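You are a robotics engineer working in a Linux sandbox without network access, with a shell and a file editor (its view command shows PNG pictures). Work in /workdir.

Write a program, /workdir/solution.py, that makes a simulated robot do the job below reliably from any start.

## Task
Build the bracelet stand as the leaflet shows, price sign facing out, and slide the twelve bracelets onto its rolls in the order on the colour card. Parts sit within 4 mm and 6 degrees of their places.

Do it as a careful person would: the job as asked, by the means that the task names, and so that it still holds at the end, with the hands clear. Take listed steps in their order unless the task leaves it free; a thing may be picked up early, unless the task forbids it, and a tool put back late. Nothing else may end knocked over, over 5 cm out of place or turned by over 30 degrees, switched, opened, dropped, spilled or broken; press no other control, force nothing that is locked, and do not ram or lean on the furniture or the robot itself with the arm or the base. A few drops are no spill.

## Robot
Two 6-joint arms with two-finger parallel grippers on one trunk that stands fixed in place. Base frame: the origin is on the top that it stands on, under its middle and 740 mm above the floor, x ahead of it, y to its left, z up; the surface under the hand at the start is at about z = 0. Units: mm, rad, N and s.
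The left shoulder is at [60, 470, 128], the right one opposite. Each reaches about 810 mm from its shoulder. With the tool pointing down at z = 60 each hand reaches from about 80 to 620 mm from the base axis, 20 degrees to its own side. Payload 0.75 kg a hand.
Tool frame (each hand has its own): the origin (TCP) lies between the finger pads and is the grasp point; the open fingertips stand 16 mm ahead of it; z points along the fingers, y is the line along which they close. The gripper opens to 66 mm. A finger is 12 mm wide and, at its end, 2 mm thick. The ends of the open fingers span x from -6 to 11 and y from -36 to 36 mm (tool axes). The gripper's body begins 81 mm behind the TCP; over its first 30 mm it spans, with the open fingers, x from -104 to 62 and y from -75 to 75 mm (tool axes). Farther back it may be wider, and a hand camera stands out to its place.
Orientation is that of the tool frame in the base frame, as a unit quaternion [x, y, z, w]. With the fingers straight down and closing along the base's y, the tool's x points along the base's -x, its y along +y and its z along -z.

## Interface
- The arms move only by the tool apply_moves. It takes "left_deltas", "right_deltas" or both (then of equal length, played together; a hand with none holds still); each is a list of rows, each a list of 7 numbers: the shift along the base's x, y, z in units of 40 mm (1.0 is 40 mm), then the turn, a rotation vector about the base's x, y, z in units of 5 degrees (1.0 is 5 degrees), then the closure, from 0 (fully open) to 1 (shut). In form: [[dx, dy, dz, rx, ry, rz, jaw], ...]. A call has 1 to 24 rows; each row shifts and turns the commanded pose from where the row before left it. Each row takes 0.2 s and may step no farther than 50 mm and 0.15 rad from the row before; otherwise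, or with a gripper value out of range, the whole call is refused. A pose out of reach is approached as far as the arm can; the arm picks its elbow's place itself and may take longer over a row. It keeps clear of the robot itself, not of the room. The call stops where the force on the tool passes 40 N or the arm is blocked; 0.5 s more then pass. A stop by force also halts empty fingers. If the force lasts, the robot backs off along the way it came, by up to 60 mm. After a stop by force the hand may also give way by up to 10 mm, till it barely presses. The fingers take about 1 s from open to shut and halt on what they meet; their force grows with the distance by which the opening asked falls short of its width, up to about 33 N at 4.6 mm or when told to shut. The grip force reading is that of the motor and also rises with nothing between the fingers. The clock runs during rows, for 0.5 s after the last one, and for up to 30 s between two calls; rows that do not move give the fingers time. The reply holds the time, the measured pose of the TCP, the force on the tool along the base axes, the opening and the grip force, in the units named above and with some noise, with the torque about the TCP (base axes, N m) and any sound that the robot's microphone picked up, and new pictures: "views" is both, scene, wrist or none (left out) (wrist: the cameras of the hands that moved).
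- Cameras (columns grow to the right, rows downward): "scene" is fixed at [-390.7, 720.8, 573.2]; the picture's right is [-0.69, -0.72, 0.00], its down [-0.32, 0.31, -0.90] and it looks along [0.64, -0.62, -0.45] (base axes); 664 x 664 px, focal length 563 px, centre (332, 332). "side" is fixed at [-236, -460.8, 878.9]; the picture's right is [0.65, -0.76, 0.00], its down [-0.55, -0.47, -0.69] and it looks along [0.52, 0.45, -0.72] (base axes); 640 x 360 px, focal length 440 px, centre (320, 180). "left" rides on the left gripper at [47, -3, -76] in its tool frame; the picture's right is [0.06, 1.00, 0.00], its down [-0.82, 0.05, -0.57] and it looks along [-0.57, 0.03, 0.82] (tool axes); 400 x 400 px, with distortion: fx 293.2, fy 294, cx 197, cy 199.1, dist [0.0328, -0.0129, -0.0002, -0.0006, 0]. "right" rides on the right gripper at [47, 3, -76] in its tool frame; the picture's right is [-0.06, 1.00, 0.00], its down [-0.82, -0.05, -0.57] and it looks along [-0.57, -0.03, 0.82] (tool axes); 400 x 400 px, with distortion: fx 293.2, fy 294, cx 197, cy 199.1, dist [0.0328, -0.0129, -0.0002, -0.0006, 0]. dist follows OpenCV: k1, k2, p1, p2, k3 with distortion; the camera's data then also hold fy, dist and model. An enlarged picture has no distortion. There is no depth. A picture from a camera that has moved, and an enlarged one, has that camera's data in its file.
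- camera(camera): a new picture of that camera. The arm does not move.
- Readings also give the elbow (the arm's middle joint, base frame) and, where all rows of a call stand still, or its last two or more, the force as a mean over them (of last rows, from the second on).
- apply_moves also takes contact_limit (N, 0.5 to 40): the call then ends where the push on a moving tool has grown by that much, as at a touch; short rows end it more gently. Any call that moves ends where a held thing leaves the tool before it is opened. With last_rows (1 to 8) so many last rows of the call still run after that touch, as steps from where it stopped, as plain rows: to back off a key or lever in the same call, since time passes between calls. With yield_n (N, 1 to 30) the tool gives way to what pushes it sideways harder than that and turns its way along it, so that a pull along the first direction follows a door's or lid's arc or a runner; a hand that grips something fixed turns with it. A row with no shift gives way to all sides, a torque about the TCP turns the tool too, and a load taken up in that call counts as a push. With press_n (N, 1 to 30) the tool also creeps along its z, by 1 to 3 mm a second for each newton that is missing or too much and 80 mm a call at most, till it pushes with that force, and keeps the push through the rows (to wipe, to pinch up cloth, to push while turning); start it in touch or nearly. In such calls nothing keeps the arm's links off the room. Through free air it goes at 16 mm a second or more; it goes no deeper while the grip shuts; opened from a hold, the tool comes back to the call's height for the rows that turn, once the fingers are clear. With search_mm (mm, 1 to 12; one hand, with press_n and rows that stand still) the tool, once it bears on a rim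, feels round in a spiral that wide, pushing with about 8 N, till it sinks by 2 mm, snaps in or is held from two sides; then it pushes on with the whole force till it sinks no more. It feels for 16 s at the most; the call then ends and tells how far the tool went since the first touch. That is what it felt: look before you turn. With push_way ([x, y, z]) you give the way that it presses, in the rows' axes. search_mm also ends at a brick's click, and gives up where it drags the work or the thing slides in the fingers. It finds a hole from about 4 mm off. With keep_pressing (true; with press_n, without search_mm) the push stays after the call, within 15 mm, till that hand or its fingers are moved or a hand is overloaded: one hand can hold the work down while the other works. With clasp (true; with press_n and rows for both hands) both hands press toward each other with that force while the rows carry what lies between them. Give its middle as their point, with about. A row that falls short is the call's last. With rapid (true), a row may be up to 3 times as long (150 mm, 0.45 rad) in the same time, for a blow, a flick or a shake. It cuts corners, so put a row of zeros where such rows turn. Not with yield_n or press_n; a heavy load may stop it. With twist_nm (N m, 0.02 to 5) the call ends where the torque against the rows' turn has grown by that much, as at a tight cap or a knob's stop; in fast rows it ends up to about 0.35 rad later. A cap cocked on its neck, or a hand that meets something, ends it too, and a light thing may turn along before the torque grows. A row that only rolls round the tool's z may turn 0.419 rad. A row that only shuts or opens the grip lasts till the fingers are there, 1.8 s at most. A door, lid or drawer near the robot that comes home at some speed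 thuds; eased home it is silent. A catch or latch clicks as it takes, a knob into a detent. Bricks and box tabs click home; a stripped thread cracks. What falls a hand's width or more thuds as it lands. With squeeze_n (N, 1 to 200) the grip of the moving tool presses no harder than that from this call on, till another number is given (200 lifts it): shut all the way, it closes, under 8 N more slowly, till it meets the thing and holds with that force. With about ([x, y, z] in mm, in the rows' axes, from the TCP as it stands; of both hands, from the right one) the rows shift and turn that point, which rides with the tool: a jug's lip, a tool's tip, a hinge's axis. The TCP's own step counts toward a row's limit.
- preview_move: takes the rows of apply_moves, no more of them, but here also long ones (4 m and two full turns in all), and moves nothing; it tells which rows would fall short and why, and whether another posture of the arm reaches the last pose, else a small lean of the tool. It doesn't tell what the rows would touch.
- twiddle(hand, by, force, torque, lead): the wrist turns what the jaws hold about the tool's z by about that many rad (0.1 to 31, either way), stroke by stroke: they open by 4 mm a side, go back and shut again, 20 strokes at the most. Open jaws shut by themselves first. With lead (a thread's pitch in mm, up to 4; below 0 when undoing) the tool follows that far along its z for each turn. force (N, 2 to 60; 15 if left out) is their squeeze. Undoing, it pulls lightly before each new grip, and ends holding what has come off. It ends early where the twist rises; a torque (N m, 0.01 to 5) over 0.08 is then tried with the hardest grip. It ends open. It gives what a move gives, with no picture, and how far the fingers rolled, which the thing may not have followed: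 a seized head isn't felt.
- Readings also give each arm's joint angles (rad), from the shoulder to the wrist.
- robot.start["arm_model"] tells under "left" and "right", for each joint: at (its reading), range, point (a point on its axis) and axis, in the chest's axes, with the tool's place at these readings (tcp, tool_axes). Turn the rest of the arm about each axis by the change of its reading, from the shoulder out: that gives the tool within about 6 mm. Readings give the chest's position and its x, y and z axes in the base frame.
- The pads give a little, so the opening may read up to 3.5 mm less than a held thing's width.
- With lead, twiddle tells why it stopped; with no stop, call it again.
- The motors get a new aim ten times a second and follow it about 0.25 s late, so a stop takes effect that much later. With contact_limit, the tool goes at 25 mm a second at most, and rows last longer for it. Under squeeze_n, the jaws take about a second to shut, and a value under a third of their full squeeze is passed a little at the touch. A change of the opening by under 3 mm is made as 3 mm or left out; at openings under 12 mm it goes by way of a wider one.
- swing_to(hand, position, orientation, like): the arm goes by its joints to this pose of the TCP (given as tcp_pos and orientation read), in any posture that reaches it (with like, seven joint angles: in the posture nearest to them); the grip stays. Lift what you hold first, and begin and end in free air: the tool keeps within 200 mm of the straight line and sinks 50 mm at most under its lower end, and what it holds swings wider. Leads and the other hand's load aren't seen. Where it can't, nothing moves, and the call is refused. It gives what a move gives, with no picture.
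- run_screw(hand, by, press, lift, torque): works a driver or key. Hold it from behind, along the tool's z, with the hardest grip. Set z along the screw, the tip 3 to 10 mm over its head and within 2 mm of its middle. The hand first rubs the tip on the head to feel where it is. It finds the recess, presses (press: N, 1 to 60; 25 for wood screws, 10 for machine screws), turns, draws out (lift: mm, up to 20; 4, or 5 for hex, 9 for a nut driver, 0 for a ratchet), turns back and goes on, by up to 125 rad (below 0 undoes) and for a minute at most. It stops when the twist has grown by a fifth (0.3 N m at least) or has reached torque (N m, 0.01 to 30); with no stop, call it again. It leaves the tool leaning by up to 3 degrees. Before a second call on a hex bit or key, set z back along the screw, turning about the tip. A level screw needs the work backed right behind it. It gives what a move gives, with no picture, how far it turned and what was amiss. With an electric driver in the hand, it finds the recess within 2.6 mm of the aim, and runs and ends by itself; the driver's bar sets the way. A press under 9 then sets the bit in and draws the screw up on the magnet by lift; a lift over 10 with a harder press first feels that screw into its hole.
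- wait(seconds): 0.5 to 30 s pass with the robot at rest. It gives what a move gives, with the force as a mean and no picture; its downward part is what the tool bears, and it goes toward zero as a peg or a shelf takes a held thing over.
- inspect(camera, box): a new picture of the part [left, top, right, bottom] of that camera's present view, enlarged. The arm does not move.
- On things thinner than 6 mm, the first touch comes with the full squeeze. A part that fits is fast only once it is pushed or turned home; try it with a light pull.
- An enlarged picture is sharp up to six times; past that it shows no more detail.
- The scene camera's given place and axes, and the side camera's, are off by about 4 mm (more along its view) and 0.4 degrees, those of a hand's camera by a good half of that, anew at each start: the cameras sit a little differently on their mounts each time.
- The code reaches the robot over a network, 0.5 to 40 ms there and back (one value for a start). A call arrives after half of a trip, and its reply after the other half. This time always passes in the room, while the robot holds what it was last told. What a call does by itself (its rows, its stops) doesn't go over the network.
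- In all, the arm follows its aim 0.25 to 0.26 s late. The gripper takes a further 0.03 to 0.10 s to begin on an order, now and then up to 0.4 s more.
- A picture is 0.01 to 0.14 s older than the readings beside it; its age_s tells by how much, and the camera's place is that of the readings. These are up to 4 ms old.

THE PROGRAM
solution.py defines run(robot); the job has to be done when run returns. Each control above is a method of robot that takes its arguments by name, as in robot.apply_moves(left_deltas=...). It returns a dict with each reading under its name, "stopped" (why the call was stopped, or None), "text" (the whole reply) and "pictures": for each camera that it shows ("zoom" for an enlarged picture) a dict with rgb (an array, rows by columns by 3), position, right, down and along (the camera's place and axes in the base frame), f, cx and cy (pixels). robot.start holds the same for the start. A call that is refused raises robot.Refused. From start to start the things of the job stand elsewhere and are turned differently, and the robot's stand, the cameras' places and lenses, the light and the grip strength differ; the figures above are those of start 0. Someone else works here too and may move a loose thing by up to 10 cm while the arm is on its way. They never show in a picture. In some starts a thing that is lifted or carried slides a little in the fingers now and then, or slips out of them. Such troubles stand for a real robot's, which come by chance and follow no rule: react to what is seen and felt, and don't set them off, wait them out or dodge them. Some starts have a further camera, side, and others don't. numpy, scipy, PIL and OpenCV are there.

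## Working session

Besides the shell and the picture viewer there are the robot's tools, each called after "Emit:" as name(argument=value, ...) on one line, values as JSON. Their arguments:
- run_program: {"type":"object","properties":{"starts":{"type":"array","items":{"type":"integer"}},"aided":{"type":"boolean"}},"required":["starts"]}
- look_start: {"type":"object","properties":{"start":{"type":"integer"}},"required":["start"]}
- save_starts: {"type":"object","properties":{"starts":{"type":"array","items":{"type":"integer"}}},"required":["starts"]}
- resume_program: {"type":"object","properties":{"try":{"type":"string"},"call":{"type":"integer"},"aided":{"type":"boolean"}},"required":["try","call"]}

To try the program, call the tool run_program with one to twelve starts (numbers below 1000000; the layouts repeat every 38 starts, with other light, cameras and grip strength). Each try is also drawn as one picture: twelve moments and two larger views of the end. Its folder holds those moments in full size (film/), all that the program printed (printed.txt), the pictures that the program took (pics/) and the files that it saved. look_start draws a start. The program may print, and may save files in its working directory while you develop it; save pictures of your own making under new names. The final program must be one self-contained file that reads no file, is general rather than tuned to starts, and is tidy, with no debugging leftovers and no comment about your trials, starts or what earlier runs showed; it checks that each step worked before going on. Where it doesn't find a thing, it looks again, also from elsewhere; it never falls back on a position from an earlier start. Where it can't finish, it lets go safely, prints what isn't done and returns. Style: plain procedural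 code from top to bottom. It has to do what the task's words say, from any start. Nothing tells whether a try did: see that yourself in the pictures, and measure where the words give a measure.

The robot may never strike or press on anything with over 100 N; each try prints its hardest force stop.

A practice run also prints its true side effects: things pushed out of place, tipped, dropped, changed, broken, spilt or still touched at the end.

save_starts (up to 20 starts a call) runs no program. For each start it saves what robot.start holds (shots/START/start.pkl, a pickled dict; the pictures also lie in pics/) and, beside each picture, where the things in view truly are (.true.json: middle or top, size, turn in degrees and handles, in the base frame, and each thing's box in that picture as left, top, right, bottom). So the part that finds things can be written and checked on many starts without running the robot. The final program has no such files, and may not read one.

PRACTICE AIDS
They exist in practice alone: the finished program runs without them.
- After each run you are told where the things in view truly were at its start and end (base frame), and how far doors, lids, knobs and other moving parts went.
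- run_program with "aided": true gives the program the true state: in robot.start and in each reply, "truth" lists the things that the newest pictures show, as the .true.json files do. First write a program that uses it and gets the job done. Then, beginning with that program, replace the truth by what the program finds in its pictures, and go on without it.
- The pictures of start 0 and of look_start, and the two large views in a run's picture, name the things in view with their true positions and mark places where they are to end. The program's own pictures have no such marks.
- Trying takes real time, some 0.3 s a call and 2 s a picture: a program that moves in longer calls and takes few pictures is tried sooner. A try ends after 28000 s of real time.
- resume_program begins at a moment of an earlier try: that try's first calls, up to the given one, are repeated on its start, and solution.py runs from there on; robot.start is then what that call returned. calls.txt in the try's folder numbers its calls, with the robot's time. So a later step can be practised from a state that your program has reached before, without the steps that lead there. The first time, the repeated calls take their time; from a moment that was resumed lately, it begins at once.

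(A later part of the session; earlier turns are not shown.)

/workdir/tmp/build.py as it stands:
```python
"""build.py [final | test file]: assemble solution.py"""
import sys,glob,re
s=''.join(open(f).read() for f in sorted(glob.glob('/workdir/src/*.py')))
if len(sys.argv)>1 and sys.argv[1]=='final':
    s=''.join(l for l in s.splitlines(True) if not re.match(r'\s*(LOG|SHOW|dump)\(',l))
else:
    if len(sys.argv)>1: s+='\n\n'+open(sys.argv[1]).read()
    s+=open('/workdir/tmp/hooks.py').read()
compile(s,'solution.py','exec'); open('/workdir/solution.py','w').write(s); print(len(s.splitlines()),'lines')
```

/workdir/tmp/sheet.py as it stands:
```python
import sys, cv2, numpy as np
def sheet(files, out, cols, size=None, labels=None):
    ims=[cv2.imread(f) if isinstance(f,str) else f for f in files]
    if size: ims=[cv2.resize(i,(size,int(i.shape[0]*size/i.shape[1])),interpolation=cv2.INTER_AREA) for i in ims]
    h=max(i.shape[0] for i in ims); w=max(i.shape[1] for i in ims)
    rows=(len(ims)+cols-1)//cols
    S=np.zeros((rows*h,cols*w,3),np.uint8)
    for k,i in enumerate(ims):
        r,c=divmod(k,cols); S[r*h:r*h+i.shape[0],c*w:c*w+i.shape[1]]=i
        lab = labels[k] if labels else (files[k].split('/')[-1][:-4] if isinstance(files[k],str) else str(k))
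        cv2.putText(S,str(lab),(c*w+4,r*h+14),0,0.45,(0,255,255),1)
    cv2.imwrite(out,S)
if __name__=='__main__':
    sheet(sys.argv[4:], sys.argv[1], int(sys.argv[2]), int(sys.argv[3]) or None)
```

```bash
cd /workdir; cat src/k_build.py src/l_room.py src/m_main.py; cat tmp/hooks.py tmp/t9.py tmp/t10.py
```

```text
# ---------------------------------------------------------------- fitting the parts

DEPTH = 20
TENON = 17
PEGS = {'short post': np.array([11, 11, 51]), 'tall post': np.array([11, 11, 88.5]), 'sign': np.array([30, 8, 22.5])}
SOCKETS = {'short post': -35, 'tall post': 65, 'sign': -85}
CORNERS = np.array([(1, 1), (1, -1), (-1, 1), (-1, -1)])
# Along a roll: the bracelets' places from left to right, and where one is held before it goes on.
STATIONS = (-72, -50, -28, 28, 50, 72)
ENTRY = 122
HANG = BORE - 18
SKEW_ALLOWED = 1.5 * DEG
TURN_ALLOWED = {'short post': 5, 'tall post': 5, 'sign': 5, 'roll': 2.5, 'bracelet': 4}


def place_for(job):
    """Where a job's part belongs, and the way from there out into the open."""
    base = the('base')['pose']
    if job['kind'] in PEGS:
        return base @ frame((0, SOCKETS[job['kind']], 15 - DEPTH + PEGS[job['kind']][2])), LIFT
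    seat = job['on']['part']
    if job['kind'] == 'roll':
        top = apply(seat['pose'], [(PEGS[seat['kind']][2] - TENON + 21) * Z])[0]
        return frame(top - base[:3, 3]) @ base, LIFT
    centre = seat['pose'][:3, 3] + job['station'] * base[:3, 0]
    return frame(centre - base[:3, 3]) @ base, (np.sign(job['station']) * ENTRY - job['station']) * base[:3, 0]


def misplacement(thing, job):
    """By how many mm and degrees a thing is off its place."""
    place, _ = place_for(job)
    if thing['kind'] == 'bracelet':
        offset = apply(inv(place), [thing['pose'][:3, 3] + HANG * Z])[0]
        return norm(offset * (1, 1, 0.3)), np.arccos(min(1, abs(thing['pose'][:3, 0] @ place[:3, 0]))) / DEG
    steps = difference(place @ SYMMETRY[thing['kind']], thing['pose'])
    return norm(steps[0, :3]), norm(steps[:, 3:], axis=1).min() / DEG


def lower(thing, goal, slack, speed=3):
    """Moves a held thing to a pose, and checks that nothing holds it up."""
    move(thing['hand'], tool_for(thing, goal), speed=speed)
    LOG('   lower', difference(goal, thing['pose']) / np.repeat([1, DEG], 3), READINGS[thing['hand'] + '_ft_force'])
    if thing['pose'][2, 3] - goal[2, 3] > slack:
        ease(thing['hand'])
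        raise Setback('the %s does not go in' % name_of(thing))


def cocked(place, half, corner, share, inward, height):
    """The pose of a peg that leans, by a share, so that one corner of its foot leads; that corner is
    a height above its place and moved inward from it."""
    lean = np.arctan(1.75 / half[:2]) * corner * share
    tip = np.r_[corner, -1] * half
    return place @ frame(tip + np.r_[-inward * corner, height], (-lean[1], lean[0], 0)) @ frame(-tip)


def set_peg(thing, job):
    """Dips one corner of a post or the sign into its socket, slides it into the socket's corner and rights it."""
    hand, half, place = thing['hand'], PEGS[thing['kind']], easiest(thing, *place_for(job))
    leaning = tool_for(thing, np.array([cocked(place, half, corner, 1, 0, DEPTH) for corner in CORNERS]))
    corner = CORNERS[(effort(hand, leaning, thing['width'], 25 * Z, all_but(thing)).clip(max=99) - joint_room(inverse(hand, leaning))).argmin()]
    travel(hand, inverse(hand, tool_for(thing, cocked(place, half, corner, 1, 2.5, DEPTH + 22))))
    for _ in range(3):
        before = thing['pose']
        if not measure(other(hand), [thing]):
            raise Setback('the %s does not show in the hand' % name_of(thing))
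        if norm(difference(before, thing['pose'])[3:]) > 60 * DEG:
            raise Setback('the %s is the wrong way round' % name_of(thing))
        change = difference(before, thing['pose'])
        move(hand, tool_for(thing, cocked(place, half, corner, 1, 2.5, DEPTH + 11)), speed=6)
        if norm(change[3:]) < 8 * DEG:
            break
    WAY_OUT[hand] = frame(15 * Z) @ tool_pose(hand)
    settle(hand, tool_for(thing, cocked(place, half, corner, 1, 2.5, DEPTH + 3)), -Z, 1.5)
    lower(thing, cocked(place, half, corner, 1, 2.5, DEPTH - 2.5), 9, 2.5)
    lower(thing, cocked(place, half, corner, 1, -1.5, DEPTH - 3), 9, 2)
    move(hand, tool_for(thing, cocked(place, half, corner, 0.3, -0.8, DEPTH - 6)), speed=3, in_touch=True)
    WAY_OUT[hand] = tool_for(thing, frame(LIFT) @ place)
    for height, slack in ((DEPTH - 9, 6.5), (6, 7), (1, 6)):
        lower(thing, frame(height * Z) @ place, slack)
    let_go(thing)
    thing['pose'] = place
    return measure(hand, [thing])


def set_roll(roll, job):
    """Lowers a roll onto the tenon of its post."""
    hand, post = roll['hand'], job['on']['part']
    travel(hand, inverse(hand, tool_for(roll, frame((TENON + 22) * Z) @ easiest(roll, *place_for(job)))))
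    for _ in range(3):
        before = roll['pose']
        if not measure(other(hand), [post, roll]):
            raise Setback('the roll and its post do not show')
        place = easiest(roll, *place_for(job))
        if place is None or norm(difference(place, roll['pose'])[3:]) > 60 * DEG:
            raise Setback('the roll is the wrong way round')
        change = difference(before, roll['pose'])
        move(hand, tool_for(roll, frame((TENON + 11) * Z) @ place), speed=6)
        if norm(change[3:]) < 8 * DEG:
            break
    WAY_OUT[hand] = tool_for(roll, frame(LIFT) @ place)
    settle(hand, tool_for(roll, frame((TENON + 5) * Z) @ place), -Z, 1.2)
    for height, slack in ((TENON, 12), (TENON - 4, 9), (TENON - 8, 6.5), (4, 7), (0.5, 6)):
        lower(roll, frame(height * Z) @ place, slack)
    let_go(roll)
    roll['pose'] = place
    return measure(hand, [post, roll])


def sight_bracelet(hand, ring, roll):
    """Measures a bracelet against its roll, and the roll's heading, with the camera of the hand that brings it."""
    load = [roll] + [thing for thing in THINGS if thing['on'] is roll and thing['fitted']]
    unsteady = look(hand)
    picture = steady(unsteady, load)
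    swing = motion_about(roll['pose'][:3, 3], difference(picture['pose'], unsteady['pose']) * (0, 0, 0, 0, 0, 1))
    for item in load + [picture]:
        item['pose'] = swing @ item['pose']
    shown = refit(ring, [picture], (5, 5, 5, 5, 5, 5) if ring['hand'] else (2, 2, 2, 3, 3, 3))
    SHOW(picture, 'bracelet')
    return shown


def skew(roll):
    """The angle by which a roll's heading differs from the base's."""
    return (place_of(roll['pose'])[2] - place_of(the('base')['pose'])[2] + np.pi / 2) % np.pi - np.pi / 2


def thread(ring, job):
    """Slides a bracelet along its roll without touching it, and hangs it at its place."""
    hand, roll, station = ring['hand'], job['on']['part'], abs(job['station'])
    place, carry = place_for(job)
    place, outward = easiest(ring, place, carry), unit(carry)

    def on_roll(along, height=0):
        swing = motion_about(roll['pose'][:3, 3], np.r_[np.zeros(5), skew(roll)])
        return swing @ frame((along - station) * outward + height * Z) @ place

    def slide(along, speed, slack):
        move(hand, tool_for(ring, on_roll(along)), speed=speed)
        LOG('   slid', along, difference(on_roll(along), ring['pose'])[:3])
        if norm(difference(on_roll(along), ring['pose'])[:3]) > slack:
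            raise Setback('the %s does not go onto the roll' % name_of(ring))

    def sight():
        if not sight_bracelet(hand, ring, roll):
            raise Setback('the %s does not show in the hand' % name_of(ring))

    travel(hand, inverse(hand, tool_for(ring, on_roll(ENTRY))))
    for _ in range(4):
        sight()
        miss = difference(ring['pose'], on_roll(ENTRY))
        slide(ENTRY - 10, 8, 10)
        if norm(miss[3:]) < 10 * DEG:
            break
    WAY_OUT[hand] = tool_for(ring, on_roll(ENTRY))
    slide(ENTRY - 30, 5, 6.5)
    slide(max(STATIONS) + 6, 6, 6.5)
    sight()
    for _ in range(3):
        if abs(skew(roll)) > SKEW_ALLOWED:
            LOG('   straighten', skew(roll) / DEG)
            aside = -np.sign(skew(roll)) * HANG * np.cross(Z, outward)
            for _ in range(2):
                move(hand, tool_for(ring, frame((max(STATIONS) + 6 - station) * outward + aside) @ place), speed=2)
            move(hand, tool_for(ring, frame(-0.8 * aside) @ ring['pose']), speed=3)
            sight()
    if station < max(STATIONS):
        slide(station + 10, 8, 7)
        sight()
    for _ in range(5):
        move(hand, tool_for(ring, on_roll(station, 3 - HANG)), speed=3)
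        LOG('   hung', difference(on_roll(station), ring['pose'])[:3])
        if abs(difference(on_roll(station), ring['pose'])[:3] @ outward) < 0.8:
            break
    let_go(ring)
    ring.update(pose=on_roll(station, -HANG), on=roll)
    return sight_bracelet(hand, ring, roll)


def landings(thing, job):
    """Where on the stand a part may have come to rest."""
    place, carry = place_for(job)
    if distance_to(thing, place[None, :3, 3]) > norm(carry) + 40:
        return []
    if thing['kind'] == 'bracelet':
        return [frame(unit(carry) * step - HANG * Z) @ place for step in np.arange(0, 92 - abs(job['station']), 8)]
    return [place]


def fetch(job):
    """Takes the job's part, or the handier of two alike, so that it can be brought to its place."""
    place, carry = place_for(job)
    parts = [thing for thing in THINGS if (thing['kind'], thing['colour']) == (job['kind'], job['colour']) and not thing['fitted']]
    _, hand, thing, _ = best_plan([job['part']] if 'part' in job else parts, LIFT, place, carry)
    job['part'] = thing
    on_stand = misplacement(thing, job)[0] < norm(carry) - 20
    if not on_stand:
        locate(thing, hand)
    lift = carry + HANG * Z if on_stand else LIFT
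    _, hand, _, option = best_plan([thing], lift, place, carry)
    if option is None:
        return shift(thing, lift, place, carry)
    take(hand, thing, option, lift)


def advance(job):
    """Does what comes next for a job. Tells whether the pictures show its part in its place."""
    thing = job.get('part')
    if thing and thing['lost']:
        search(thing, landings(thing, job))
    if not (thing and thing['hand']):
        if thing:
            off, turned = misplacement(thing, job)
            leeway = 0.3 * np.clip(job['tries'] - 1, 0, 4)
            LOG('   off by %.1f mm %.1f deg' % (off, turned))
            thing['fitted'] = off < 2.5 + leeway and turned < TURN_ALLOWED[thing['kind']] + leeway
            if thing['fitted']:
                return True
        fetch(job)
    elif easiest(thing, *place_for(job)) is None or job['tries'] >= job['regripped'] + 3:
        job['regripped'] = job['tries']
        shift(thing, LIFT, *place_for(job))
    else:
        job['tries'] += 1
        thing['lost'] = not {'roll': set_roll, 'bracelet': thread}.get(job['kind'], set_peg)(thing, job)
    return False


def plan_jobs(colours):
    """The steps of the leaflet. The bracelets go on from the middle outward, on each side in turn."""
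    jobs = []
    for level, kind in enumerate(('short post', 'tall post')):
        post = {'kind': kind}
        roll = {'kind': 'roll', 'on': post}
        jobs += [post, roll] + [{'kind': 'bracelet', 'colour': colours[6 * level + k], 'on': roll, 'station': STATIONS[k]}
                                for k in (2, 3, 1, 4, 0, 5)]
    jobs.append({'kind': 'sign'})
    for job in jobs:
        job.update(colour=job.get('colour'), tries=0, regripped=0)
    return jobs


# ---------------------------------------------------------------- bringing the base within reach

# The base is too heavy to lift; it is drawn along by a wall between one of its openings and its edge.
# For each wall: its middle, the way outward and its thickness.
WALLS = ([((0, 90.9, 12), Y, 28.2), ((0, -99.4, 12), -Y, 11.2)]
         + [((side * 40.9, y, 12), side * X, 58.2) for side in (-1, 1) for y in (-35, 65)])
FOOTPRINT = np.array([(x, y, -5) for x in np.linspace(-70, 70, 9) for y in np.linspace(-105, 105, 13)
                      if abs(x) == 70 or abs(y) == 105])
FRICTION_RADIUS = 100
HANDY_PLACE = np.array([350, 0])
AWKWARD = 3.2


def awkwardness(pose):
    """The effort of the hardest step, were the stand built with its base at a pose."""
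    base, worst = the('base'), 0
    home, base['pose'] = base['pose'], pose
    things = [thing for thing in THINGS if thing['kind'] not in PUT_DOWN or thing['kind'] == 'tall post']
    for job in plan_jobs(COLOURS * 2):
        place, carry = place_for(job)
        things = [thing for thing in things if thing['kind'] != job['kind'] or 'hand' not in thing]
        if abs(job.get('station', 0)) < 30:
            costs = []
            for width in {option['width'] for option in GRASPS[job['kind']] if option['dislike'] < 2.5}:
                options = [option for option in GRASPS[job['kind']] if option['width'] == width and
                           (option['pose'][2, 2] < -0.6 or job['kind'] != 'roll') and fits(job['kind'], option)]
                tools = (place @ SYMMETRY[job['kind']])[:, None] @ np.array([option['pose'] for option in options])
                costs += [(effort(hand, tools.reshape(-1, 4, 4), width, carry, things).reshape(tools.shape[:2])
                           + [option['dislike'] for option in options]).min() for hand in HANDS]
            worst = max(worst, min(*costs, 20))
        job['part'] = {'kind': job['kind'], 'pose': place}
        things.append(job['part'])
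    base['pose'] = home
    return worst


def towed(point, way, count):
    """Poses of the base, 10 mm apart, while a point of it is drawn along a line and the rest trails behind."""
    poses = [the('base')['pose']]
    for _ in range(count):
        pin = apply(poses[-1], [point])[0]
        lever = pin - poses[-1][:3, 3]
        swing = np.cross(lever, 10 * way)[2] / (lever @ lever + FRICTION_RADIUS ** 2)
        poses.append(motion_about(pin, np.r_[10 * way, 0, 0, swing]) @ poses[-1])
    return np.array(poses)


def in_path(poses):
    """The things that the base would touch on its way, or come close to if they are parts."""
    rooms = [(thing, distance_to(thing, apply(poses, FOOTPRINT)).min(1)) for thing in all_but(the('base'))]
    return [thing for thing, room in rooms if room[1:].min() < min(18 if thing['kind'] in PUT_DOWN else 8, room[0] - 2)]


def plan_tow():
    """The best way to draw the base to where the stand is easier to build, or None if it is as well left."""
    base, candidates = the('base'), []
    best = awkwardness(base['pose']), None
    LOG('awkward', best[0])
    if best[0] < AWKWARD:
        return None
    for point, outward, width in WALLS:
        for angle in np.arange(-45, 46, 15) * DEG:
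            path = towed(point, (base['pose'] @ turn(Z, angle))[:3, :3] @ outward, 28)
            for poses in (path[:count + 1] for count in range(4, 29, 4)):
                blocking, distance = in_path(poses), norm(poses[-1, :2, 3] - HANDY_PLACE)
                if all(thing['kind'] in ('bracelet', 'roll', 'sign') for thing in blocking):
                    trouble = 0.5 + 0.15 * len(blocking) + 0.015 * len(poses) + 0.4 * abs(angle)
                    candidates.append((trouble + distance / 100, trouble, poses, blocking, point, outward, width))
    for _, trouble, poses, blocking, point, outward, width in sorted(candidates, key=lambda entry: entry[0])[:40]:
        options = [grasp(point, side * outward, -Z, tilt, 10, width, abs(tilt) / 60) for side in (-1, 1) for tilt in range(-30, 31, 10)]
        cost, hand, option = min(((effort(hand, poses[::4] @ option['pose'], width, 0 * Z, all_but(base, *blocking)).max()
                                   + option['dislike'], hand, option) for hand in HANDS for option in options), key=lambda way: way[0])
        cost = trouble + 0.2 * cost
        if cost < best[0] - 1:
            cost += awkwardness(poses[-1])
            LOG('  tow', point, place_of(poses[-1]) * (1, 1, 1 / DEG), hand, len(blocking), 'cost', cost)
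            if cost < best[0]:
                best = cost, (hand, option, poses)
    return best[1]


def tow(hand, option, poses):
    base = the('base')
    take(hand, base, option, 0 * Z)
    try:
        move(hand, *tool_for(base, poses[1:] @ inv(poses[0]) @ base['pose']), speed=6, in_touch=True)
    finally:
        LOG('   towed', place_of(base['pose']) * (1, 1, 1 / DEG), place_of(poses[-1]) * (1, 1, 1 / DEG), READINGS[hand + '_ft_force'], gap(hand))
        base['lost'] = True
        ease(hand)
        let_go(base)


def make_room(task):
    """Does what comes next to bring the base within easy reach. Tells whether it can stay where it is."""
    for thing in THINGS:
        if thing['lost']:
            search(thing)
    if not KEEP_FREE:
        task['plan'] = plan_tow() if task['tows'] < 4 else None
        if task['plan'] is None:
            return True
        KEEP_FREE.extend({'kind': 'base', 'pose': pose} for pose in task['plan'][2][::2])
    held = [thing for thing in THINGS if thing['hand']]
    blocking = held or [thing for thing in in_path(task['plan'][2]) if thing['kind'] in PUT_DOWN]
    if blocking:
        if not held:
            locate(blocking[0], free_hand(blocking[0]['pose'][:3, 3]))
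        shift(blocking[0], LIFT)
    else:
        KEEP_FREE.clear()
        task['tows'] += 1
        tow(*task['plan'])
    return False


# ---------------------------------------------------------------- the job

def read_card():
    """The bracelets' colours from left to right, for the lower roll and then the upper one."""
    card, pictures, votes = the('card'), [], np.zeros((len(CARD_BARS), len(COLOURS)))
    spots = np.array(CARD_BARS)[:, None] + RANDOM.uniform(-1, 1, (20, 3)) * (4, 0, 10) - 1.5 * Y
    hand = free_hand(card['pose'][:3, 3])
    for _ in range(5):
        view_things(hand, [(apply(card['pose'], spots.reshape(-1, 3)), None)], (300, 360), (35, 50), pictures)
        pictures.append(look(hand))
        if not refit(card, pictures[-1:], (10, 10, 3, 1, 1, 4)):
            pose = find('card', pictures[-1:], known=all_but(card))
            if pose is None:
                continue
            card['pose'] = pose
        SHOW(pictures[-1], 'card')
        for vote, points in zip(votes, apply(card['pose'], spots)):
            pixels = project(pictures[-1], points[in_sight(pictures[-1], points, all_but(card))])[0]
            vote += [pixel_values(paint(pictures[-1], colour), pixels).sum() / len(points) for colour in COLOURS]
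        colours, ranked = [COLOURS[k] for k in votes.argmax(1)], np.sort(votes)
        LOG('card', colours, ranked[:, -1], ranked[:, -2])
        if sorted(colours) == sorted(COLOURS * 2) and (ranked[:, -1] > 2 * ranked[:, -2] + 0.3).all():
            return colours
    raise Setback('the colour card cannot be read')


def stand_clear():
    """Puts down what the hands still hold, and takes them away from the work."""
    recover()
    for hand in HANDS:
        for spot in free_spots(held_by(hand))[:40] if held_by(hand) else ():
            try:
                if held_by(hand) and easiest(held_by(hand), spot, LIFT) is not None:
                    put_down(held_by(hand), spot)
            except Setback:
                recover()
        try:
            go_home(hand)
        except Setback as setback:
            print('Not done:', setback)


def run(robot):
    global ROBOT
    ROBOT = robot
    READINGS.update({name: value for name, value in robot.start.items() if name.startswith(HANDS)})
    jobs = []
    try:
        take_stock(get_bearings())
        jobs = plan_jobs(read_card())
        dump('s%d.pkl' % _N[0], jobs)
        persist(make_room, {'tows': 0}, 'the base could not be brought within reach')
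        dump('s%d.pkl' % _N[0], jobs)
        for job in jobs:
            LOG('==', name_of(job), job.get('station', ''))
            persist(advance, job, 'the %s could not be fitted' % name_of(job))
            dump('s%d.pkl' % _N[0], jobs)
        print('The stand is built.')
    except Setback as setback:
        undone = [name_of(job) for job in jobs if not job.get('part', {}).get('fitted')]
        print('Stopped: %s. Not done: %s.' % (setback, ', '.join(undone) or 'the whole job'))
    stand_clear()


import sys, builtins, pickle, time, traceback, os
np.set_printoptions(precision=2, suppress=True, linewidth=170)
_OUT = open('out.txt', 'w'); _N = [0, 0]; _T0 = time.time(); TRUTH = {}; _KEEP = []
def LOG(*a): builtins.print('[%d]' % _N[0], *a, file=_OUT, flush=True)
def SHOW(pic, tag, things=None):
    im = pic['rgb'][..., ::-1].clip(0, 255).astype(np.uint8).copy(); eye = pic['pose'][:3, 3]
    for t in (THINGS if things is None else things):
        if t['kind'] in ('trunk', 'foot'): continue
        P, W = edge_points(t, eye, max(.5, 5 * norm(t['pose'][:3, 3] - eye) / pic['f'])); s = in_sight(pic, P, THINGS)
        for u in project(pic, P[s])[0]: cv2.circle(im, tuple(np.int32(u * 16)), 8, (0, 255, 0), -1, cv2.LINE_AA, 4)
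    _N[1] += 1; cv2.imwrite('v%03d_%s.jpg' % (_N[1], tag.replace(' ', '_')), im, [cv2.IMWRITE_JPEG_QUALITY, 88]); LOG('   view', _N[1], tag)
def print(*a): LOG('PRINT', *a)
_call = call
def call(control, **a):
    r = _call(control, **a); _N[0] += 1
    if r.get('truth'): TRUTH['now'] = r['truth']
    if 'out of reach' in r['text'] or 'heard' in r['text'] or 'sound' in r['text']:
        LOG('TEXT', [l for l in r['text'].split('\n') if 'out of reach' in l or 'heard' in l or 'sound' in l])
    return r
def truth(name, near=None):
    c = [t for t in TRUTH.get('now', []) if name in t['name']]
    if near is not None: c = sorted(c, key=lambda t: norm(np.array(t['centre']) - near))[:1]
    return [(t['centre'], t['yaw'], t.get('tilt')) for t in c]
def dump(name='state.pkl', jobs=None):
    pickle.dump(dict(JOBS=jobs, THINGS=THINGS, JOINT_ERROR=JOINT_ERROR, CAMERA_MOUNT=CAMERA_MOUNT, TABLE_TINT=TABLE_TINT, JAW=JAW, AIM=AIM, READINGS=READINGS, N=_N[0]), open(name, 'wb'))
_run = run
def run(robot):
    try: _run(robot)
    except Exception: LOG(traceback.format_exc()); builtins.print(traceback.format_exc()[-600:])
    dump(); LOG('real time', round(time.time() - _T0), 'cpu', round(time.process_time()))
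def restore(path):
    S = pickle.load(open(path, 'rb'))
    THINGS[:] = S['THINGS']; _N[0] = S['N']
    for t in THINGS: t.setdefault('lost', False)
    for k, v in S.items():
        if k not in ('THINGS', 'N', 'READINGS', 'JOBS'): globals()[k].update(v)
    return S.get('JOBS')
def begin(robot, path=None):
    global ROBOT
    ROBOT = robot; READINGS.update({k: v for k, v in robot.start.items() if k.startswith(HANDS)})
    if path: return restore(path)
def kind_of(kind): return [t for t in THINGS if t['kind'] == kind]
_align = align; _REC = []; _PIC = {}
def align(things, pictures, spread, others=None):
    res = _align(things, pictures, spread, others)
    if sys._getframe(1).f_code.co_name in ('refit', 'steady'):
        for p in pictures:
            if id(p['rgb']) not in _PIC: _PIC[id(p['rgb'])] = p['rgb'], p['rgb'].clip(0, 255).round().astype(np.uint8)
        _REC.append(dict(N=_N[0], things=[dict(t) for t in things], others=[dict(t) for t in others], spread=spread, res=res, tint=dict(TABLE_TINT),
                         pictures=[dict(p, rgb=_PIC[id(p['rgb'])][1], paints={}) for p in pictures]))
    return res
_run2 = run
def run(robot):
    _run2(robot); pickle.dump(_REC, open('aligns.pkl', 'wb'))
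from t8 import *
def stocked(run):
    f='/workdir/tmp/stock_%s.pkl'%run; P=prepared(run)
    if not os.path.exists(f):
        for kind,colour in STOCK:
            pose=find_leaflet(P) if kind=='leaflet' else find(kind,P,colour)
            if pose is None: print('MISSING',run,kind,colour); continue
            for part,place in IN_HOLDER.items() if kind=='full holder' else [(kind,(0,0,0))]: add_thing(part,pose@frame(place),colour)
        pickle.dump(THINGS,open(f,'wb'))
    THINGS[:]=pickle.load(open(f,'rb')); return P
def awk(pose):
    base=the('base'); old=base['pose']; base['pose']=pose
    things=[t for t in THINGS if t['kind'] not in PUT_DOWN]; out=[]
    for job in plan_jobs(COLOURS*2):
        place,carry=place_for(job); job['part']={'kind':job['kind'],'pose':place if job['kind']!='bracelet' else frame(-HANG*Z)@place}
        if abs(job.get('station',28))==28:
            G=[g for g in GRASPS[job['kind']] if g['dislike']<2]; best=(np.inf,'-')
            for w in {g['width'] for g in G}:
                Gw=[g for g in G if g['width']==w]; sym=SYMMETRY[job['kind']][:24] if job['kind']!='bracelet' else SYMMETRY['bracelet'][::2]
                tools=(place@sym)[:,None]@np.array([g['pose'] for g in Gw])
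                for hand in HANDS:
                    c=(effort(hand,tools.reshape(-1,4,4),w,carry,things).reshape(len(sym),-1)+[g['dislike'] for g in Gw]).min()
                    best=min(best,(c,hand[0]))
            out.append(best)
        things=things+[job['part']]
    base['pose']=old
    return out
if __name__=='__main__':
    for run in RUNS:
        stocked(run); t0=time.time(); a=awk(the('base')['pose'])
        print(run,(place_of(the('base')['pose'])*(1,1,1/DEG)).round(),' '.join('%.1f%s'%x for x in a),'%.1fs'%(time.time()-t0))
from t9 import *
import h
for run in RUNS:
    stocked(run); t0=time.time()
    for t in THINGS: t.setdefault('on',None)
    logs=[]; h.LOG=lambda *a:logs.append(a)
    plan=plan_tow()
    print(run,(place_of(the('base')['pose'])*(1,1,1/DEG)).round(),'awk %.1f'%logs[0][1],len(logs),'%.1fs'%(time.time()-t0),plan and (plan[0],plan[1]['width'],round(plan[1]['dislike']*60),(place_of(plan[2][-1])*(1,1,1/DEG)).round(),[name_of(t) for t in in_path(plan[2])],'%.1f'%awkwardness(plan[2][-1])))
```

```bash
cd /workdir; python3 tmp/build.py; cd tmp; cat h.py t8.py | head -70; python3 t9.py
```

```text
1886 lines
import sys,pickle,glob,time,json
sys.path.insert(0,'/workdir/tmp')
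from sheet import sheet
LOG=SHOW=lambda *a,**k:None
for _f in sorted(glob.glob('/workdir/src/*.py')): exec(compile(open(_f).read(),_f,'exec'))
np.set_printoptions(precision=2,suppress=True,linewidth=170)
def overlay(pic,things=None,scale=1,col=(0,255,0),crop=None):
    im=cv2.resize(pic['rgb'][...,::-1].clip(0,255).astype(np.uint8),None,fx=scale,fy=scale,interpolation=cv2.INTER_CUBIC)
    eye=pic['pose'][:3,3]
    for t in (THINGS if things is None else things):
        P,W=edge_points(t,eye,max(.5,3*norm(t['pose'][:3,3]-eye)/pic['f'])); s=in_sight(pic,P,THINGS+[t])
        for u in project(pic,P[s])[0]: cv2.circle(im,tuple(np.int32(((u+.5)*scale-.5)*16)),6,col,-1,cv2.LINE_AA,4)
    return im
def truth_things(T):
    out=[]
    for t in T:
        n=t['name']; c=np.array(t['centre'],float); M=frame(c)@turn(Z,t['yaw']*DEG)
        k='base' if 'base' in n else 'short post' if 'short' in n else 'tall post' if 'tall' in n else 'roll' if 'roll' in n else 'bracelet' if 'bracelet' in n else None
        if k=='bracelet' and c[2]<15: M=M@turn(Y,np.pi/2)
        if k: out.append((k,M))
    return out
RUNS=['007_start13']+['008_start%d'%n for n in (0,2,43,9,49,12,17,56)]
def load(run):
    L=pickle.load(open(f'/workdir/runs/{run}/log.pkl','rb')); return L
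def pics_of(L,tags=('survey','calib')):
    out=[]
    for e in L:
        if e['tag'] in tags and e.get('pictures'):
            READINGS.update(e)
            for h in HANDS:
                if h in e['pictures']: out.append(dict(develop(h,e['pictures'][h]),tag=e['tag']))
    return out
PC={'red':(0,0,255),'orange':(0,128,255),'yellow':(0,255,255),'green':(0,200,0),'teal':(255,255,0),'purple':(255,0,200),'walnut':(60,40,150),'oak':(60,140,190),'velvet':(150,0,0),'pale':(255,255,255)}
def paintview(p):
    im=sum(paint(p,k)[...,None]*np.array(c) for k,c in PC.items())
    return (im*p['free'][...,None]+40*~p['free'][...,None]).clip(0,255).astype(np.uint8)
def recs(run):
    R=pickle.load(open(glob.glob(f'/workdir/runs/{run}*/aligns.pkl')[0],'rb'))
    for r in R:
        r['pictures']=[dict(p,rgb=p['rgb'].astype(np.float32),paints={}) for p in r['pictures']]
    return R
def replay(r,jitter=0,spread=None):
    TABLE_TINT.update(r['tint']); THINGS[:]=r['others']+r['things']
    return align(r['things'],r['pictures'],r['spread'] if spread is None else spread,r['others'])
def dif(r,motion):
    P=r['things'][0]['pose']; return difference(P,motion@P)/np.repeat([1,DEG],3)
def view_rec(r,motion,scale=1):
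    THINGS[:]=r['others']+[dict(t,pose=motion@t['pose']) for t in r['things']]
    return [overlay(p,THINGS[len(r['others']):],scale) for p in r['pictures']]
def state(run,name='state.pkl'):
    S=pickle.load(open(glob.glob(f'/workdir/runs/{run}*/{name}')[0],'rb')); THINGS[:]=S['THINGS']
    for k,v in S.items():
        if k not in('THINGS','N','JOBS'): globals()[k].update(v)
    return S
from h import *
import os
def prepared(run):
    f='/workdir/tmp/prep_%s.pkl'%run
    if not os.path.exists(f):
        import h as H
        L=load(run); THINGS.clear(); CAMERA_MOUNT.update(M0); JOINT_ERROR.update({h:np.zeros(6) for h in HANDS}); P=pics_of(L)
        for h in HANDS:
            S=[p for p in P if p['hand']==h and p['tag']=='survey']; calibrate_mount(h,S[:4]); measure_table_tint(h,S)
            add_thing('foot',frame(SHOULDER[h]*(1,1,0)+10*Z)@LYING)
        add_thing('trunk',LYING); P=pics_of(L); add_thing('base',calibrate_joints(P))
        pickle.dump(([dict(p,paints={},rgb=p['rgb'].clip(0,255).astype(np.uint8)) for p in P],THINGS,dict(TABLE_TINT),dict(CAMERA_MOUNT),dict(JOINT_ERROR)),open(f,'wb'))
    P,T,tt,cm,je=pickle.load(open(f,'rb')); THINGS[:]=T; TABLE_TINT.update(tt); CAMERA_MOUNT.update(cm); JOINT_ERROR.update(je)
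    return [dict(p,rgb=p['rgb'].astype(np.float32)) for p in P]
M0=dict(CAMERA_MOUNT)
if __name__=='__main__':
007_start13 [396. 103. -90.] 0.4l 0.3l 0.8l 1.0r 0.4l 1.4l 0.8l 1.0r 0.8l 0.3s
008_start0 [550.  98.  96.] 1.4l 3.1l 5.0l 0.9l 0.3l 1.5l 0.9r 0.8l inf- 0.2s
008_start2 [421. -20. 177.] 0.3r 1.5l 3.4r 0.8l 0.3r 1.1r 2.3r 0.8r 0.7l 0.3s
008_start43 [199. 105.  62.] 0.4l 0.3l 1.3r 0.7l 0.4l 0.5l 1.5l 0.7l 2.3l 0.4s
008_start9 [344.  56. -89.] 0.3r 0.3l 0.8l 1.0r 0.4l 1.1l 0.8l 0.8r 0.8l 0.4s
008_start49 [479.  22. 180.] 0.4l 1.5l 3.8l 0.8l 0.4r 2.2r 5.0r 0.8r 0.8l 0.3s
008_start12 [426.  14. -93.] 0.3r 1.0r 0.8l 0.8r 1.3r inf- 0.8l 0.8r 0.7l 0.3s
008_start17 [393. -87.  23.] 0.4r 0.5r 0.9r 2.0r 0.3l 1.0r 0.8r 1.7l 0.8r 0.3s
008_start56 [601. -14.  92.] inf- inf- inf- 3.5l 1.7r inf- 0.9r 0.9l inf- 0.1s
```

Emit:
run_program(starts=[9])

```text
start 9: the program ran to its end; ended at 1797 s after 933 calls; force stops 0; side effects: none; picture: runs/021_start9/film.png
truly, at the start (base frame, mm): weighted stand base middle [345.0, 50.0, 15.0], turned -90.0 degrees; short oak post middle [408.0, 319.0, 57.0], turned -87.0 degrees; velvet roll middle [359.0, -162.0, 21.0], turned -90.0 degrees; studded bracelet middle [137.0, 327.0, 10.0], turned -113.0 degrees; studded bracelet middle [393.0, 181.0, 10.0], turned -161.0 degrees; studded bracelet middle [159.0, 83.0, 28.0], turned 54.0 degrees; studded bracelet middle [261.0, -187.0, 32.0], turned -93.0 degrees; studded bracelet middle [139.0, -31.0, 10.0], turned 46.0 degrees; studded bracelet middle [79.0, -241.0, 10.0], turned -119.0 degrees; tall oak post middle [405.0, 383.0, 95.0], turned -87.0 degrees; velvet roll middle [420.0, -200.0, 21.0], turned -90.0 degrees; studded bracelet middle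 [324.0, 281.0, 10.0], turned 135.0 degrees; studded bracelet middle [328.0, 356.0, 10.0], turned -142.0 degrees; studded bracelet middle [217.0, 506.0, 10.0], turned 34.0 degrees; studded bracelet middle [129.0, -124.0, 10.0], turned -15.0 degrees; studded bracelet middle [292.0, -56.0, 10.0], turned 33.0 degrees
truly, at the end (base frame, mm): weighted stand base middle [345.0, 50.0, 15.0], turned -90.0 degrees; short oak post middle [310.0, 50.0, 61.0], turned 180.0 degrees; velvet roll middle [410.0, 50.0, 191.0], turned -90.0 degrees; studded bracelet middle [310.0, 120.0, 109.0], turned 91.0 degrees; studded bracelet middle [310.0, 99.0, 109.0], turned 90.0 degrees; studded bracelet middle [310.0, 77.0, 109.0], turned 90.0 degrees; studded bracelet middle [310.0, 22.0, 109.0], turned -90.0 degrees; studded bracelet middle [310.0, 2.0, 109.0], turned -90.0 degrees; studded bracelet middle [309.0, -21.0, 109.0], turned -90.0 degrees; tall oak post middle [410.0, 50.0, 99.0], turned -90.0 degrees; velvet roll middle [310.0, 50.0, 116.0], turned -90.0 degrees; studded bracelet middle [410.0, 121.0, 184.0], turned 91.0 degrees; studded bracelet middle [410.0, 98.0, 184.0], turned 90.0 degrees; studded bracelet middle [410.0, 76.0, 184.0], turned 91.0 degrees; studded bracelet middle [410.0, 24.0, 184.0], turned -90.0 degrees; studded bracelet middle [410.0, 0.0, 184.0], turned -90.0 degrees
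```

```bash
cd /workdir; cat tmp/last.sh; grep -E "==|PRINT|SETBACK|off by|stopped|real time|TEXT|Trace|Error|straighten" runs/021_start9/out.txt | cut -c1-150
```

```text
#!/bin/bash
d=$(ls -d /workdir/runs/* | tail -1); echo $d; cut -c1-${1:-170} $d/out.txt
[60] == short post 
[98]    off by 0.6 mm 0.6 deg
[98] == roll 
[134]    off by 0.5 mm 0.3 deg
[134] == yellow bracelet -28
[158]    off by 1.1 mm 1.3 deg
[158] == red bracelet 28
[181]    off by 1.4 mm 2.0 deg
[181] == orange bracelet -50
[195] PRINT Trying again: the stand is not where it was
[197] PRINT Looking for the base
[209] PRINT Trying again: the stand is not where it was
[212] PRINT Looking for the base
[223] PRINT Trying again: the stand is not where it was
[226] PRINT Looking for the base
[230] PRINT Moving the orange bracelet to a handier spot.
[241]    off by 157.1 mm 90.0 deg
[259] PRINT Trying again: the stand is not where it was
[262] PRINT Looking for the base
[270] PRINT Trying again: the stand is not where it was
[272] PRINT Looking for the base
[279] PRINT Trying again: the stand is not where it was
[281] PRINT Looking for the base
[285] PRINT Moving the orange bracelet to a handier spot.
[285] PRINT Trying again: the orange bracelet is out of reach
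[290] PRINT Trying again: the stand is not where it was
[292] PRINT Looking for the base
[308] PRINT Trying again: the stand is not where it was
[311] PRINT Looking for the base
[320] PRINT Trying again: the stand is not where it was
[322] PRINT Looking for the base
[330] PRINT Moving the orange bracelet to a handier spot.
[338]    off by 154.5 mm 90.0 deg
[352] PRINT Trying again: the stand is not where it was
[354] PRINT Looking for the base
[371]    off by 2.8 mm 0.9 deg
[371] == green bracelet 50
[396]    off by 1.4 mm 2.1 deg
[396] == teal bracelet -72
[418]    off by 6.9 mm 3.5 deg
[436]    off by 1.0 mm 1.8 deg
[436] == purple bracelet 72
[459]    off by 3.3 mm 1.3 deg
[478]    off by 0.8 mm 2.4 deg
[478] == tall post 
[505] PRINT Trying again: the tall post does not go in
[526] PRINT Trying again: the tall post does not go in
[556]    off by 2.6 mm 2.0 deg
[556] == roll 
[601]    off by 0.7 mm 0.7 deg
[601] == green bracelet -28
[620] PRINT Trying again: the green bracelet does not show in the hand
[631] PRINT Trying again: the green bracelet does not show in the hand
[642] PRINT Trying again: the green bracelet does not show in the hand
[645] PRINT Moving the green bracelet to a handier spot.
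[656]    off by 128.6 mm 90.0 deg
[679]    off by 0.8 mm 1.2 deg
[679] == yellow bracelet 28
[707]    off by 1.8 mm 1.8 deg
[707] == purple bracelet -50
[731]    off by 1.5 mm 1.8 deg
[731] == teal bracelet 50
[755]    off by 1.6 mm 1.0 deg
[755] == red bracelet -72
[777]    off by 2.3 mm 2.6 deg
[777] == orange bracelet 72
[798]    off by 1.1 mm 1.2 deg
[798] == sign 
[807] PRINT Trying again: the sign is not where it was
[809]    off by 393.6 mm 16.0 deg
[811] PRINT Trying again: the sign is not where it was
[813] PRINT Looking for the sign
[815]    off by 390.2 mm 165.0 deg
[819] PRINT Trying again: the sign is not where it was
[821]    off by 390.6 mm 15.3 deg
[823] PRINT Trying again: the sign is not where it was
[825] PRINT Looking for the sign
[827]    off by 391.2 mm 15.6 deg
[831] PRINT Trying again: the sign is not where it was
[833]    off by 391.6 mm 15.8 deg
[835] PRINT Trying again: the sign is not where it was
[837] PRINT Looking for the sign
[839]    off by 391.5 mm 164.8 deg
[843] PRINT Trying again: the sign is not where it was
[845]    off by 391.3 mm 15.3 deg
[847] PRINT Trying again: the sign is not where it was
[849] PRINT Looking for the sign
[851]    off by 392.2 mm 15.4 deg
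[855] PRINT Trying again: the sign is not where it was
[857]    off by 391.2 mm 15.7 deg
[859] PRINT Trying again: the sign is not where it was
[861] PRINT Looking for the sign
[863]    off by 395.8 mm 169.7 deg
[865] PRINT Moving the sign to a handier spot.
[865] PRINT Trying again: the sign is out of reach
[867]    off by 404.0 mm 168.1 deg
[869] PRINT Trying again: the sign is not where it was
[871] PRINT Looking for the sign
[873]    off by 391.4 mm 14.6 deg
[875] PRINT Trying again: the sign is not where it was
[877] PRINT Looking for the sign
[879]    off by 391.3 mm 15.3 deg
[883] PRINT Trying again: the sign is not where it was
[885]    off by 390.7 mm 15.7 deg
[887] PRINT Trying again: the sign is not where it was
[889] PRINT Looking for the sign
[891]    off by 392.3 mm 164.5 deg
[895] PRINT Moving the sign to a handier spot.
[895] PRINT Trying again: the sign is out of reach
[897]    off by 395.7 mm 179.7 deg
[899] PRINT Moving the sign to a handier spot.
[899] PRINT Trying again: the sign is out of reach
[901]    off by 394.0 mm 179.5 deg
[903] PRINT Moving the sign to a handier spot.
[903] PRINT Trying again: the sign is out of reach
[905]    off by 394.5 mm 179.3 deg
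[907] PRINT Moving the sign to a handier spot.
[907] PRINT Trying again: the sign is out of reach
[909]    off by 394.6 mm 179.1 deg
[911] PRINT Moving the sign to a handier spot.
[911] PRINT Trying again: the sign is out of reach
[913]    off by 395.5 mm 179.7 deg
[915] PRINT Moving the sign to a handier spot.
[915] PRINT Trying again: the sign is out of reach
[917]    off by 395.4 mm 180.0 deg
[919] PRINT Moving the sign to a handier spot.
[919] PRINT Trying again: the sign is out of reach
[921]    off by 395.4 mm 179.8 deg
[923] PRINT Moving the sign to a handier spot.
[923] PRINT Trying again: the sign is out of reach
[925]    off by 395.6 mm 179.7 deg
[927] PRINT Moving the sign to a handier spot.
[927] PRINT Trying again: the sign is out of reach
[929] PRINT Stopped: the sign could not be fitted. Not done: sign.
[933] real time 748 cpu 125
```

View /workdir/runs/021_start9/film.png

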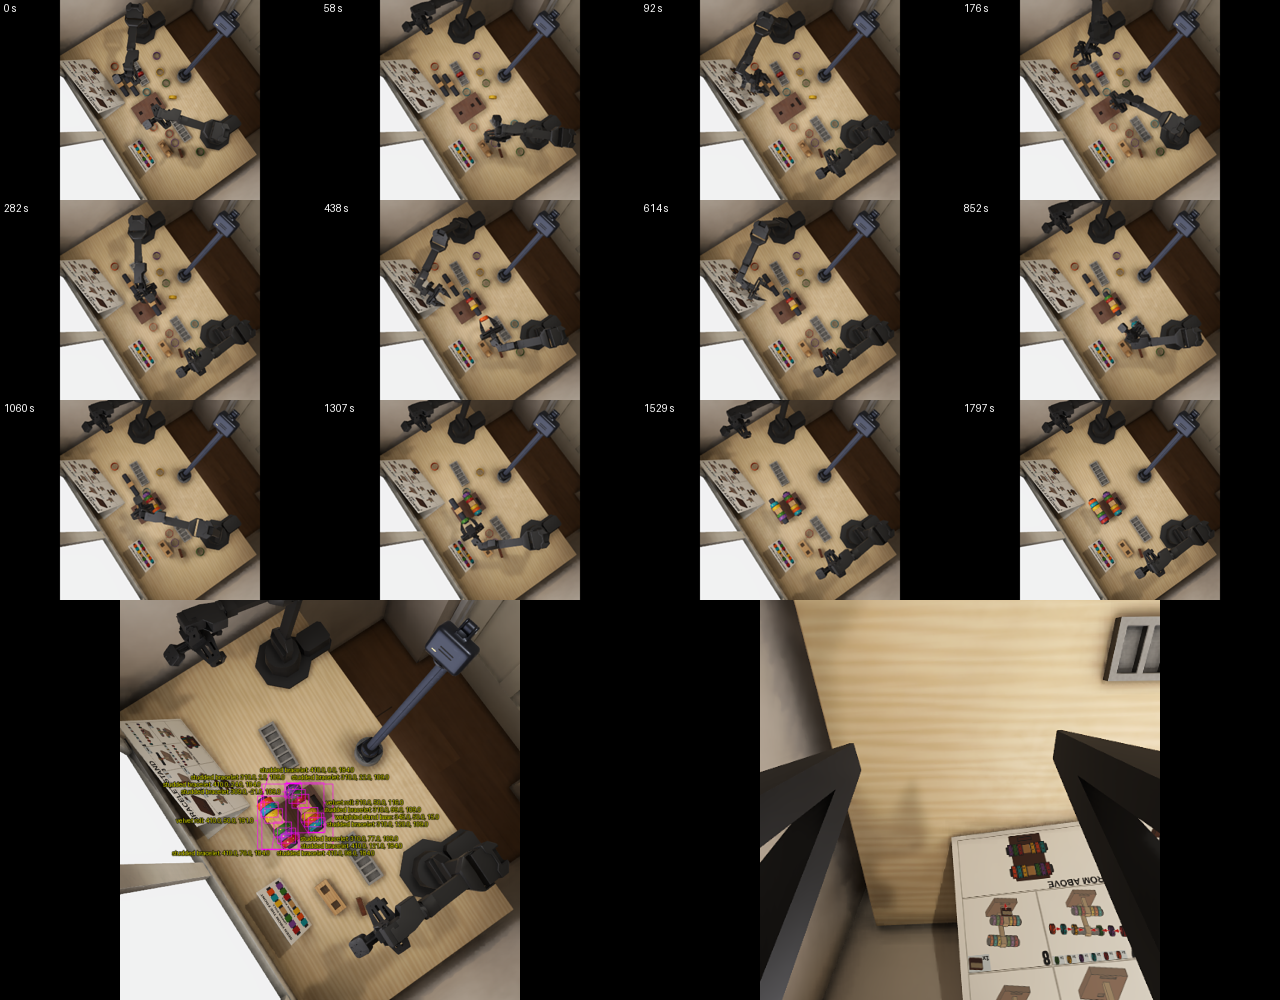

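```bash
cd /workdir; awk -F'[][]' '$2>=181 && $2<=226' runs/021_start9/out.txt | cut -c1-150; echo; awk -F'[][]' '$2>=798 && $2<=827' runs/021_start9/out.txt | cut -c1-150
```

```text
[181]    camera [-1.79 -0.65  0.5   0.71 -0.01  0.55] share 0.98 doubt 0.42
[181]    refit red bracelet [ 0.45 -1.36  0.18 -1.69  0.01  0.15] share 0.95 paint 0.87 doubt 0.41
[181]    view 25 bracelet
[181]    off by 1.4 mm 2.0 deg
[181] == orange bracelet -50
[185]    refit orange bracelet [-0.23 -1.32  0.18 -0.39  0.1  -0.07] share 0.83 paint 0.91 doubt 0.78
[185]    view 26 locate
[187]    refit orange bracelet [ 0.68  0.06  0.32  0.26  0.38 -0.04] share 0.90 paint 0.87 doubt 0.40
[187]    view 27 take
[190]    at grasp [-0.56  0.65  0.29] dislike 0.2222222222222222
[191]    gripped 56.2 14.3
[195]    camera [-4.65 -6.27 -6.05  0.34 -0.9   0.22] share 0.59 doubt 0.78
[195]    camera [-4.36 -6.61 -6.4   0.53 -0.57  0.42] share 0.56 doubt 0.81
[195]    view 28 unsteady
[195] PRINT Trying again: the stand is not where it was
[197] PRINT Looking for the base
[202]    view 29 search
[202]   find base None [334.  63.  15.] 88 sum 0.92 max 0.92 share 0.76
[202]   find base None [318.  58.  15.] -74 sum 0.80 max 0.80 share 0.85
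[202]   find base None [367.  58.  15.] -91 sum 0.75 max 0.75 share 0.85
[205]    camera [-2.35 -0.78 -3.99  2.81  0.1   0.69] share 0.71 doubt 0.69
[205]    refit orange bracelet [ 1.31  1.24 -2.02 -3.58 -0.01 -0.28] share 0.92 paint 0.62 doubt 0.17
[205]    view 30 bracelet
[206]    slid 112 [-0.01  0.56 -0.37]
[207]    slid 92 [ 0.48  0.45 -0.12]
[208]    slid 78 [-0.01 -0.54 -0.69]
[209]    camera [-3.46 -2.52 -2.4  -2.35 -0.79 -1.2 ] share 0.53 doubt 0.41
[209]    camera [-2.18 -2.02 -2.99 -1.23 -2.07 -0.36] share 0.58 doubt 0.43
[209]    view 31 unsteady
[209] PRINT Trying again: the stand is not where it was
[212] PRINT Looking for the base
[216]    view 32 search
[216]   find base None [348.  59.  15.] 95 sum 0.96 max 0.96 share 0.76
[216]   find base None [337.  47.  15.] -88 sum 0.93 max 0.93 share 0.87
[216]   find base None [354.  52.  15.] -142 sum 0.76 max 0.76 share 0.33
[219]    camera [-3.55 -0.01 -1.63  1.47 -1.14 -0.44] share 0.71 doubt 0.83
[219]    refit orange bracelet [ 0.56 -0.73  0.09  1.01 -0.01  0.83] share 0.95 paint 0.67 doubt 0.15
[219]    view 33 bracelet
[220]    slid 112 [ 0.37 -0.99 -0.26]
[221]    slid 92 [0.38 0.68 0.37]
[222]    slid 78 [ 1.44  0.13 -2.  ]
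[223]    camera [-3.41 -3.08 -5.78  1.86  1.01 -1.15] share 0.58 doubt 0.39
[223]    camera [-3.36 -3.46 -5.82  1.72  1.17 -1.22] share 0.59 doubt 0.38
[223]    view 34 unsteady
[223] PRINT Trying again: the stand is not where it was
[226] PRINT Looking for the base

[798]    camera [-0.47 -1.73 -0.2  -0.69  0.63  0.38] share 0.87 doubt 0.54
[798]    refit orange bracelet [ 0.6  -0.46  0.1   1.21  0.02 -0.2 ] share 0.93 paint 0.58 doubt 0.35
[798]    view 150 bracelet
[798]    off by 1.1 mm 1.2 deg
[798] == sign 
[802]    refit holder [-0.13 -0.15 -0.34 -0.25  0.05 -0.33] share 0.93 paint 0.32 doubt 0.90
[802]    refit sign [-0.18  0.46 -0.87  0.02 -0.03 -0.1 ] share 1.00 paint 0.80 doubt 0.99
[802]    view 151 locate
[802]    orient [0. 0. 0. 0.]
[804]    refit sign [-2.09  3.01 -2.19  0.36  0.22 -0.4 ] share 0.97 paint 0.70 doubt 0.84
[804]    view 152 locate
[804]    orient [ 0.   -0.35  0.   -0.21]
[807]    refit sign [ 4.68 -3.76 -1.62 -0.51 -1.11  0.43] share 0.98 paint 0.39 doubt 0.50
[807]    view 153 take
[807] PRINT Trying again: the sign is not where it was
[809]    off by 393.6 mm 16.0 deg
[811]    refit holder [ 0.32 -0.69 -1.2  -0.08  0.11  0.18] share 0.99 paint 0.38 doubt 0.99
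[811]    refit sign [ 4.06 -3.97 -1.21 -0.19 -0.63  1.96] share 0.99 paint 0.39 doubt 0.79
[811]    view 154 missed
[811] PRINT Trying again: the sign is not where it was
[813] PRINT Looking for the sign
[815]    view 155 search
[815]   find sign None [337. 437.  22.] 88 sum 0.77 max 0.77 share 1.00
[815]   find sign None [331. 444.  22.] 48 sum 0.74 max 0.74 share 0.52
[815]   find sign None [328. 443.  22.] 124 sum 0.55 max 0.55 share 0.54
[815]   find sign None [330. 436.   8.] -110 sum 0.75 max 0.75 share 0.66
[815]   find sign None [327. 438.  30.] 99 sum 0.73 max 0.73 share 0.62
[815]   find sign None [332. 436.  30.] 63 sum 0.72 max 0.72 share 0.69
[815]   find sign None [323. 435.  30.] 135 sum 0.56 max 0.56 share 0.54
[815]    off by 390.2 mm 165.0 deg
[817]    refit sign [ 1.12  0.1  -2.37 -0.05 -0.65 -0.25] share 0.97 paint 0.56 doubt 0.81
[817]    view 156 locate
[817]    orient [ 0.   -0.35  0.    0.35]
[819]    refit sign [ 2.61 -0.66 -2.71 -0.29  0.01 -0.47] share 0.97 paint 0.43 doubt 0.47
[819]    view 157 take
[819] PRINT Trying again: the sign is not where it was
[821]    off by 390.6 mm 15.3 deg
[823]    refit holder [ 1.27 -0.02 -0.77 -0.1  -0.07  0.03] share 0.98 paint 0.48 doubt 0.93
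[823]    refit sign [ 1.51 -0.22 -1.78 -0.06 -0.4   0.36] share 0.97 paint 0.25 doubt 0.80
[823]    view 158 missed
[823] PRINT Trying again: the sign is not where it was
[825] PRINT Looking for the sign
[827]    view 159 search
[827]   find sign None [335. 441.  23.] -112 sum 0.85 max 0.85 share 1.00
[827]   find sign None [334. 442.   8.] 81 sum 0.64 max 0.64 share 0.74
[827]   find sign None [341. 444.   8.] -80 sum 0.50 max 0.50 share 0.45
[827]   find sign None [328. 439.  30.] -92 sum 0.67 max 0.67 share 0.74
[827]   find sign None [325. 444.  30.] 73 sum 0.60 max 0.60 share 0.75
[827]   find sign None [323. 429.  30.] -50 sum 0.57 max 0.57 share 0.56
[827]    off by 391.2 mm 15.6 deg
```

```bash
cd /workdir/runs/021_start9; python3 ../../tmp/sheet.py /workdir/tmp/s.jpg 4 400 v028* v030* v031* v034* v151* v152* v153* v157*; grep -n "does not show" -B4 out.txt | cut -c1-150 | head -40
```

```text
663-[619]    slid 38 [-0.43  0.33 -0.4 ]
664-[620]    camera [-1.97 -2.61 -1.43  0.13  0.    0.39] share 0.97 doubt 2.80
665-[620]    refit green bracelet [0. 0. 0. 0. 0. 0.] share 0.00 paint 0.00 doubt inf
666-[620]    view 110 bracelet
667:[620] PRINT Trying again: the green bracelet does not show in the hand
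--
677-[630]    slid 38 [-0.92  0.85  0.1 ]
678-[631]    camera [-2.01 -2.77 -1.13  0.01 -0.    0.31] share 1.00 doubt 2.87
679-[631]    refit green bracelet [0. 0. 0. 0. 0. 0.] share 0.00 paint 0.00 doubt inf
680-[631]    view 113 bracelet
681:[631] PRINT Trying again: the green bracelet does not show in the hand
--
691-[641]    slid 38 [-0.8   0.17 -1.96]
692-[642]    camera [-0.58 -2.71 -0.93 -0.04 -0.    0.19] share 0.97 doubt 2.85
693-[642]    refit green bracelet [0. 0. 0. 0. 0. 0.] share 0.00 paint 0.00 doubt inf
694-[642]    view 116 bracelet
695:[642] PRINT Trying again: the green bracelet does not show in the hand
```

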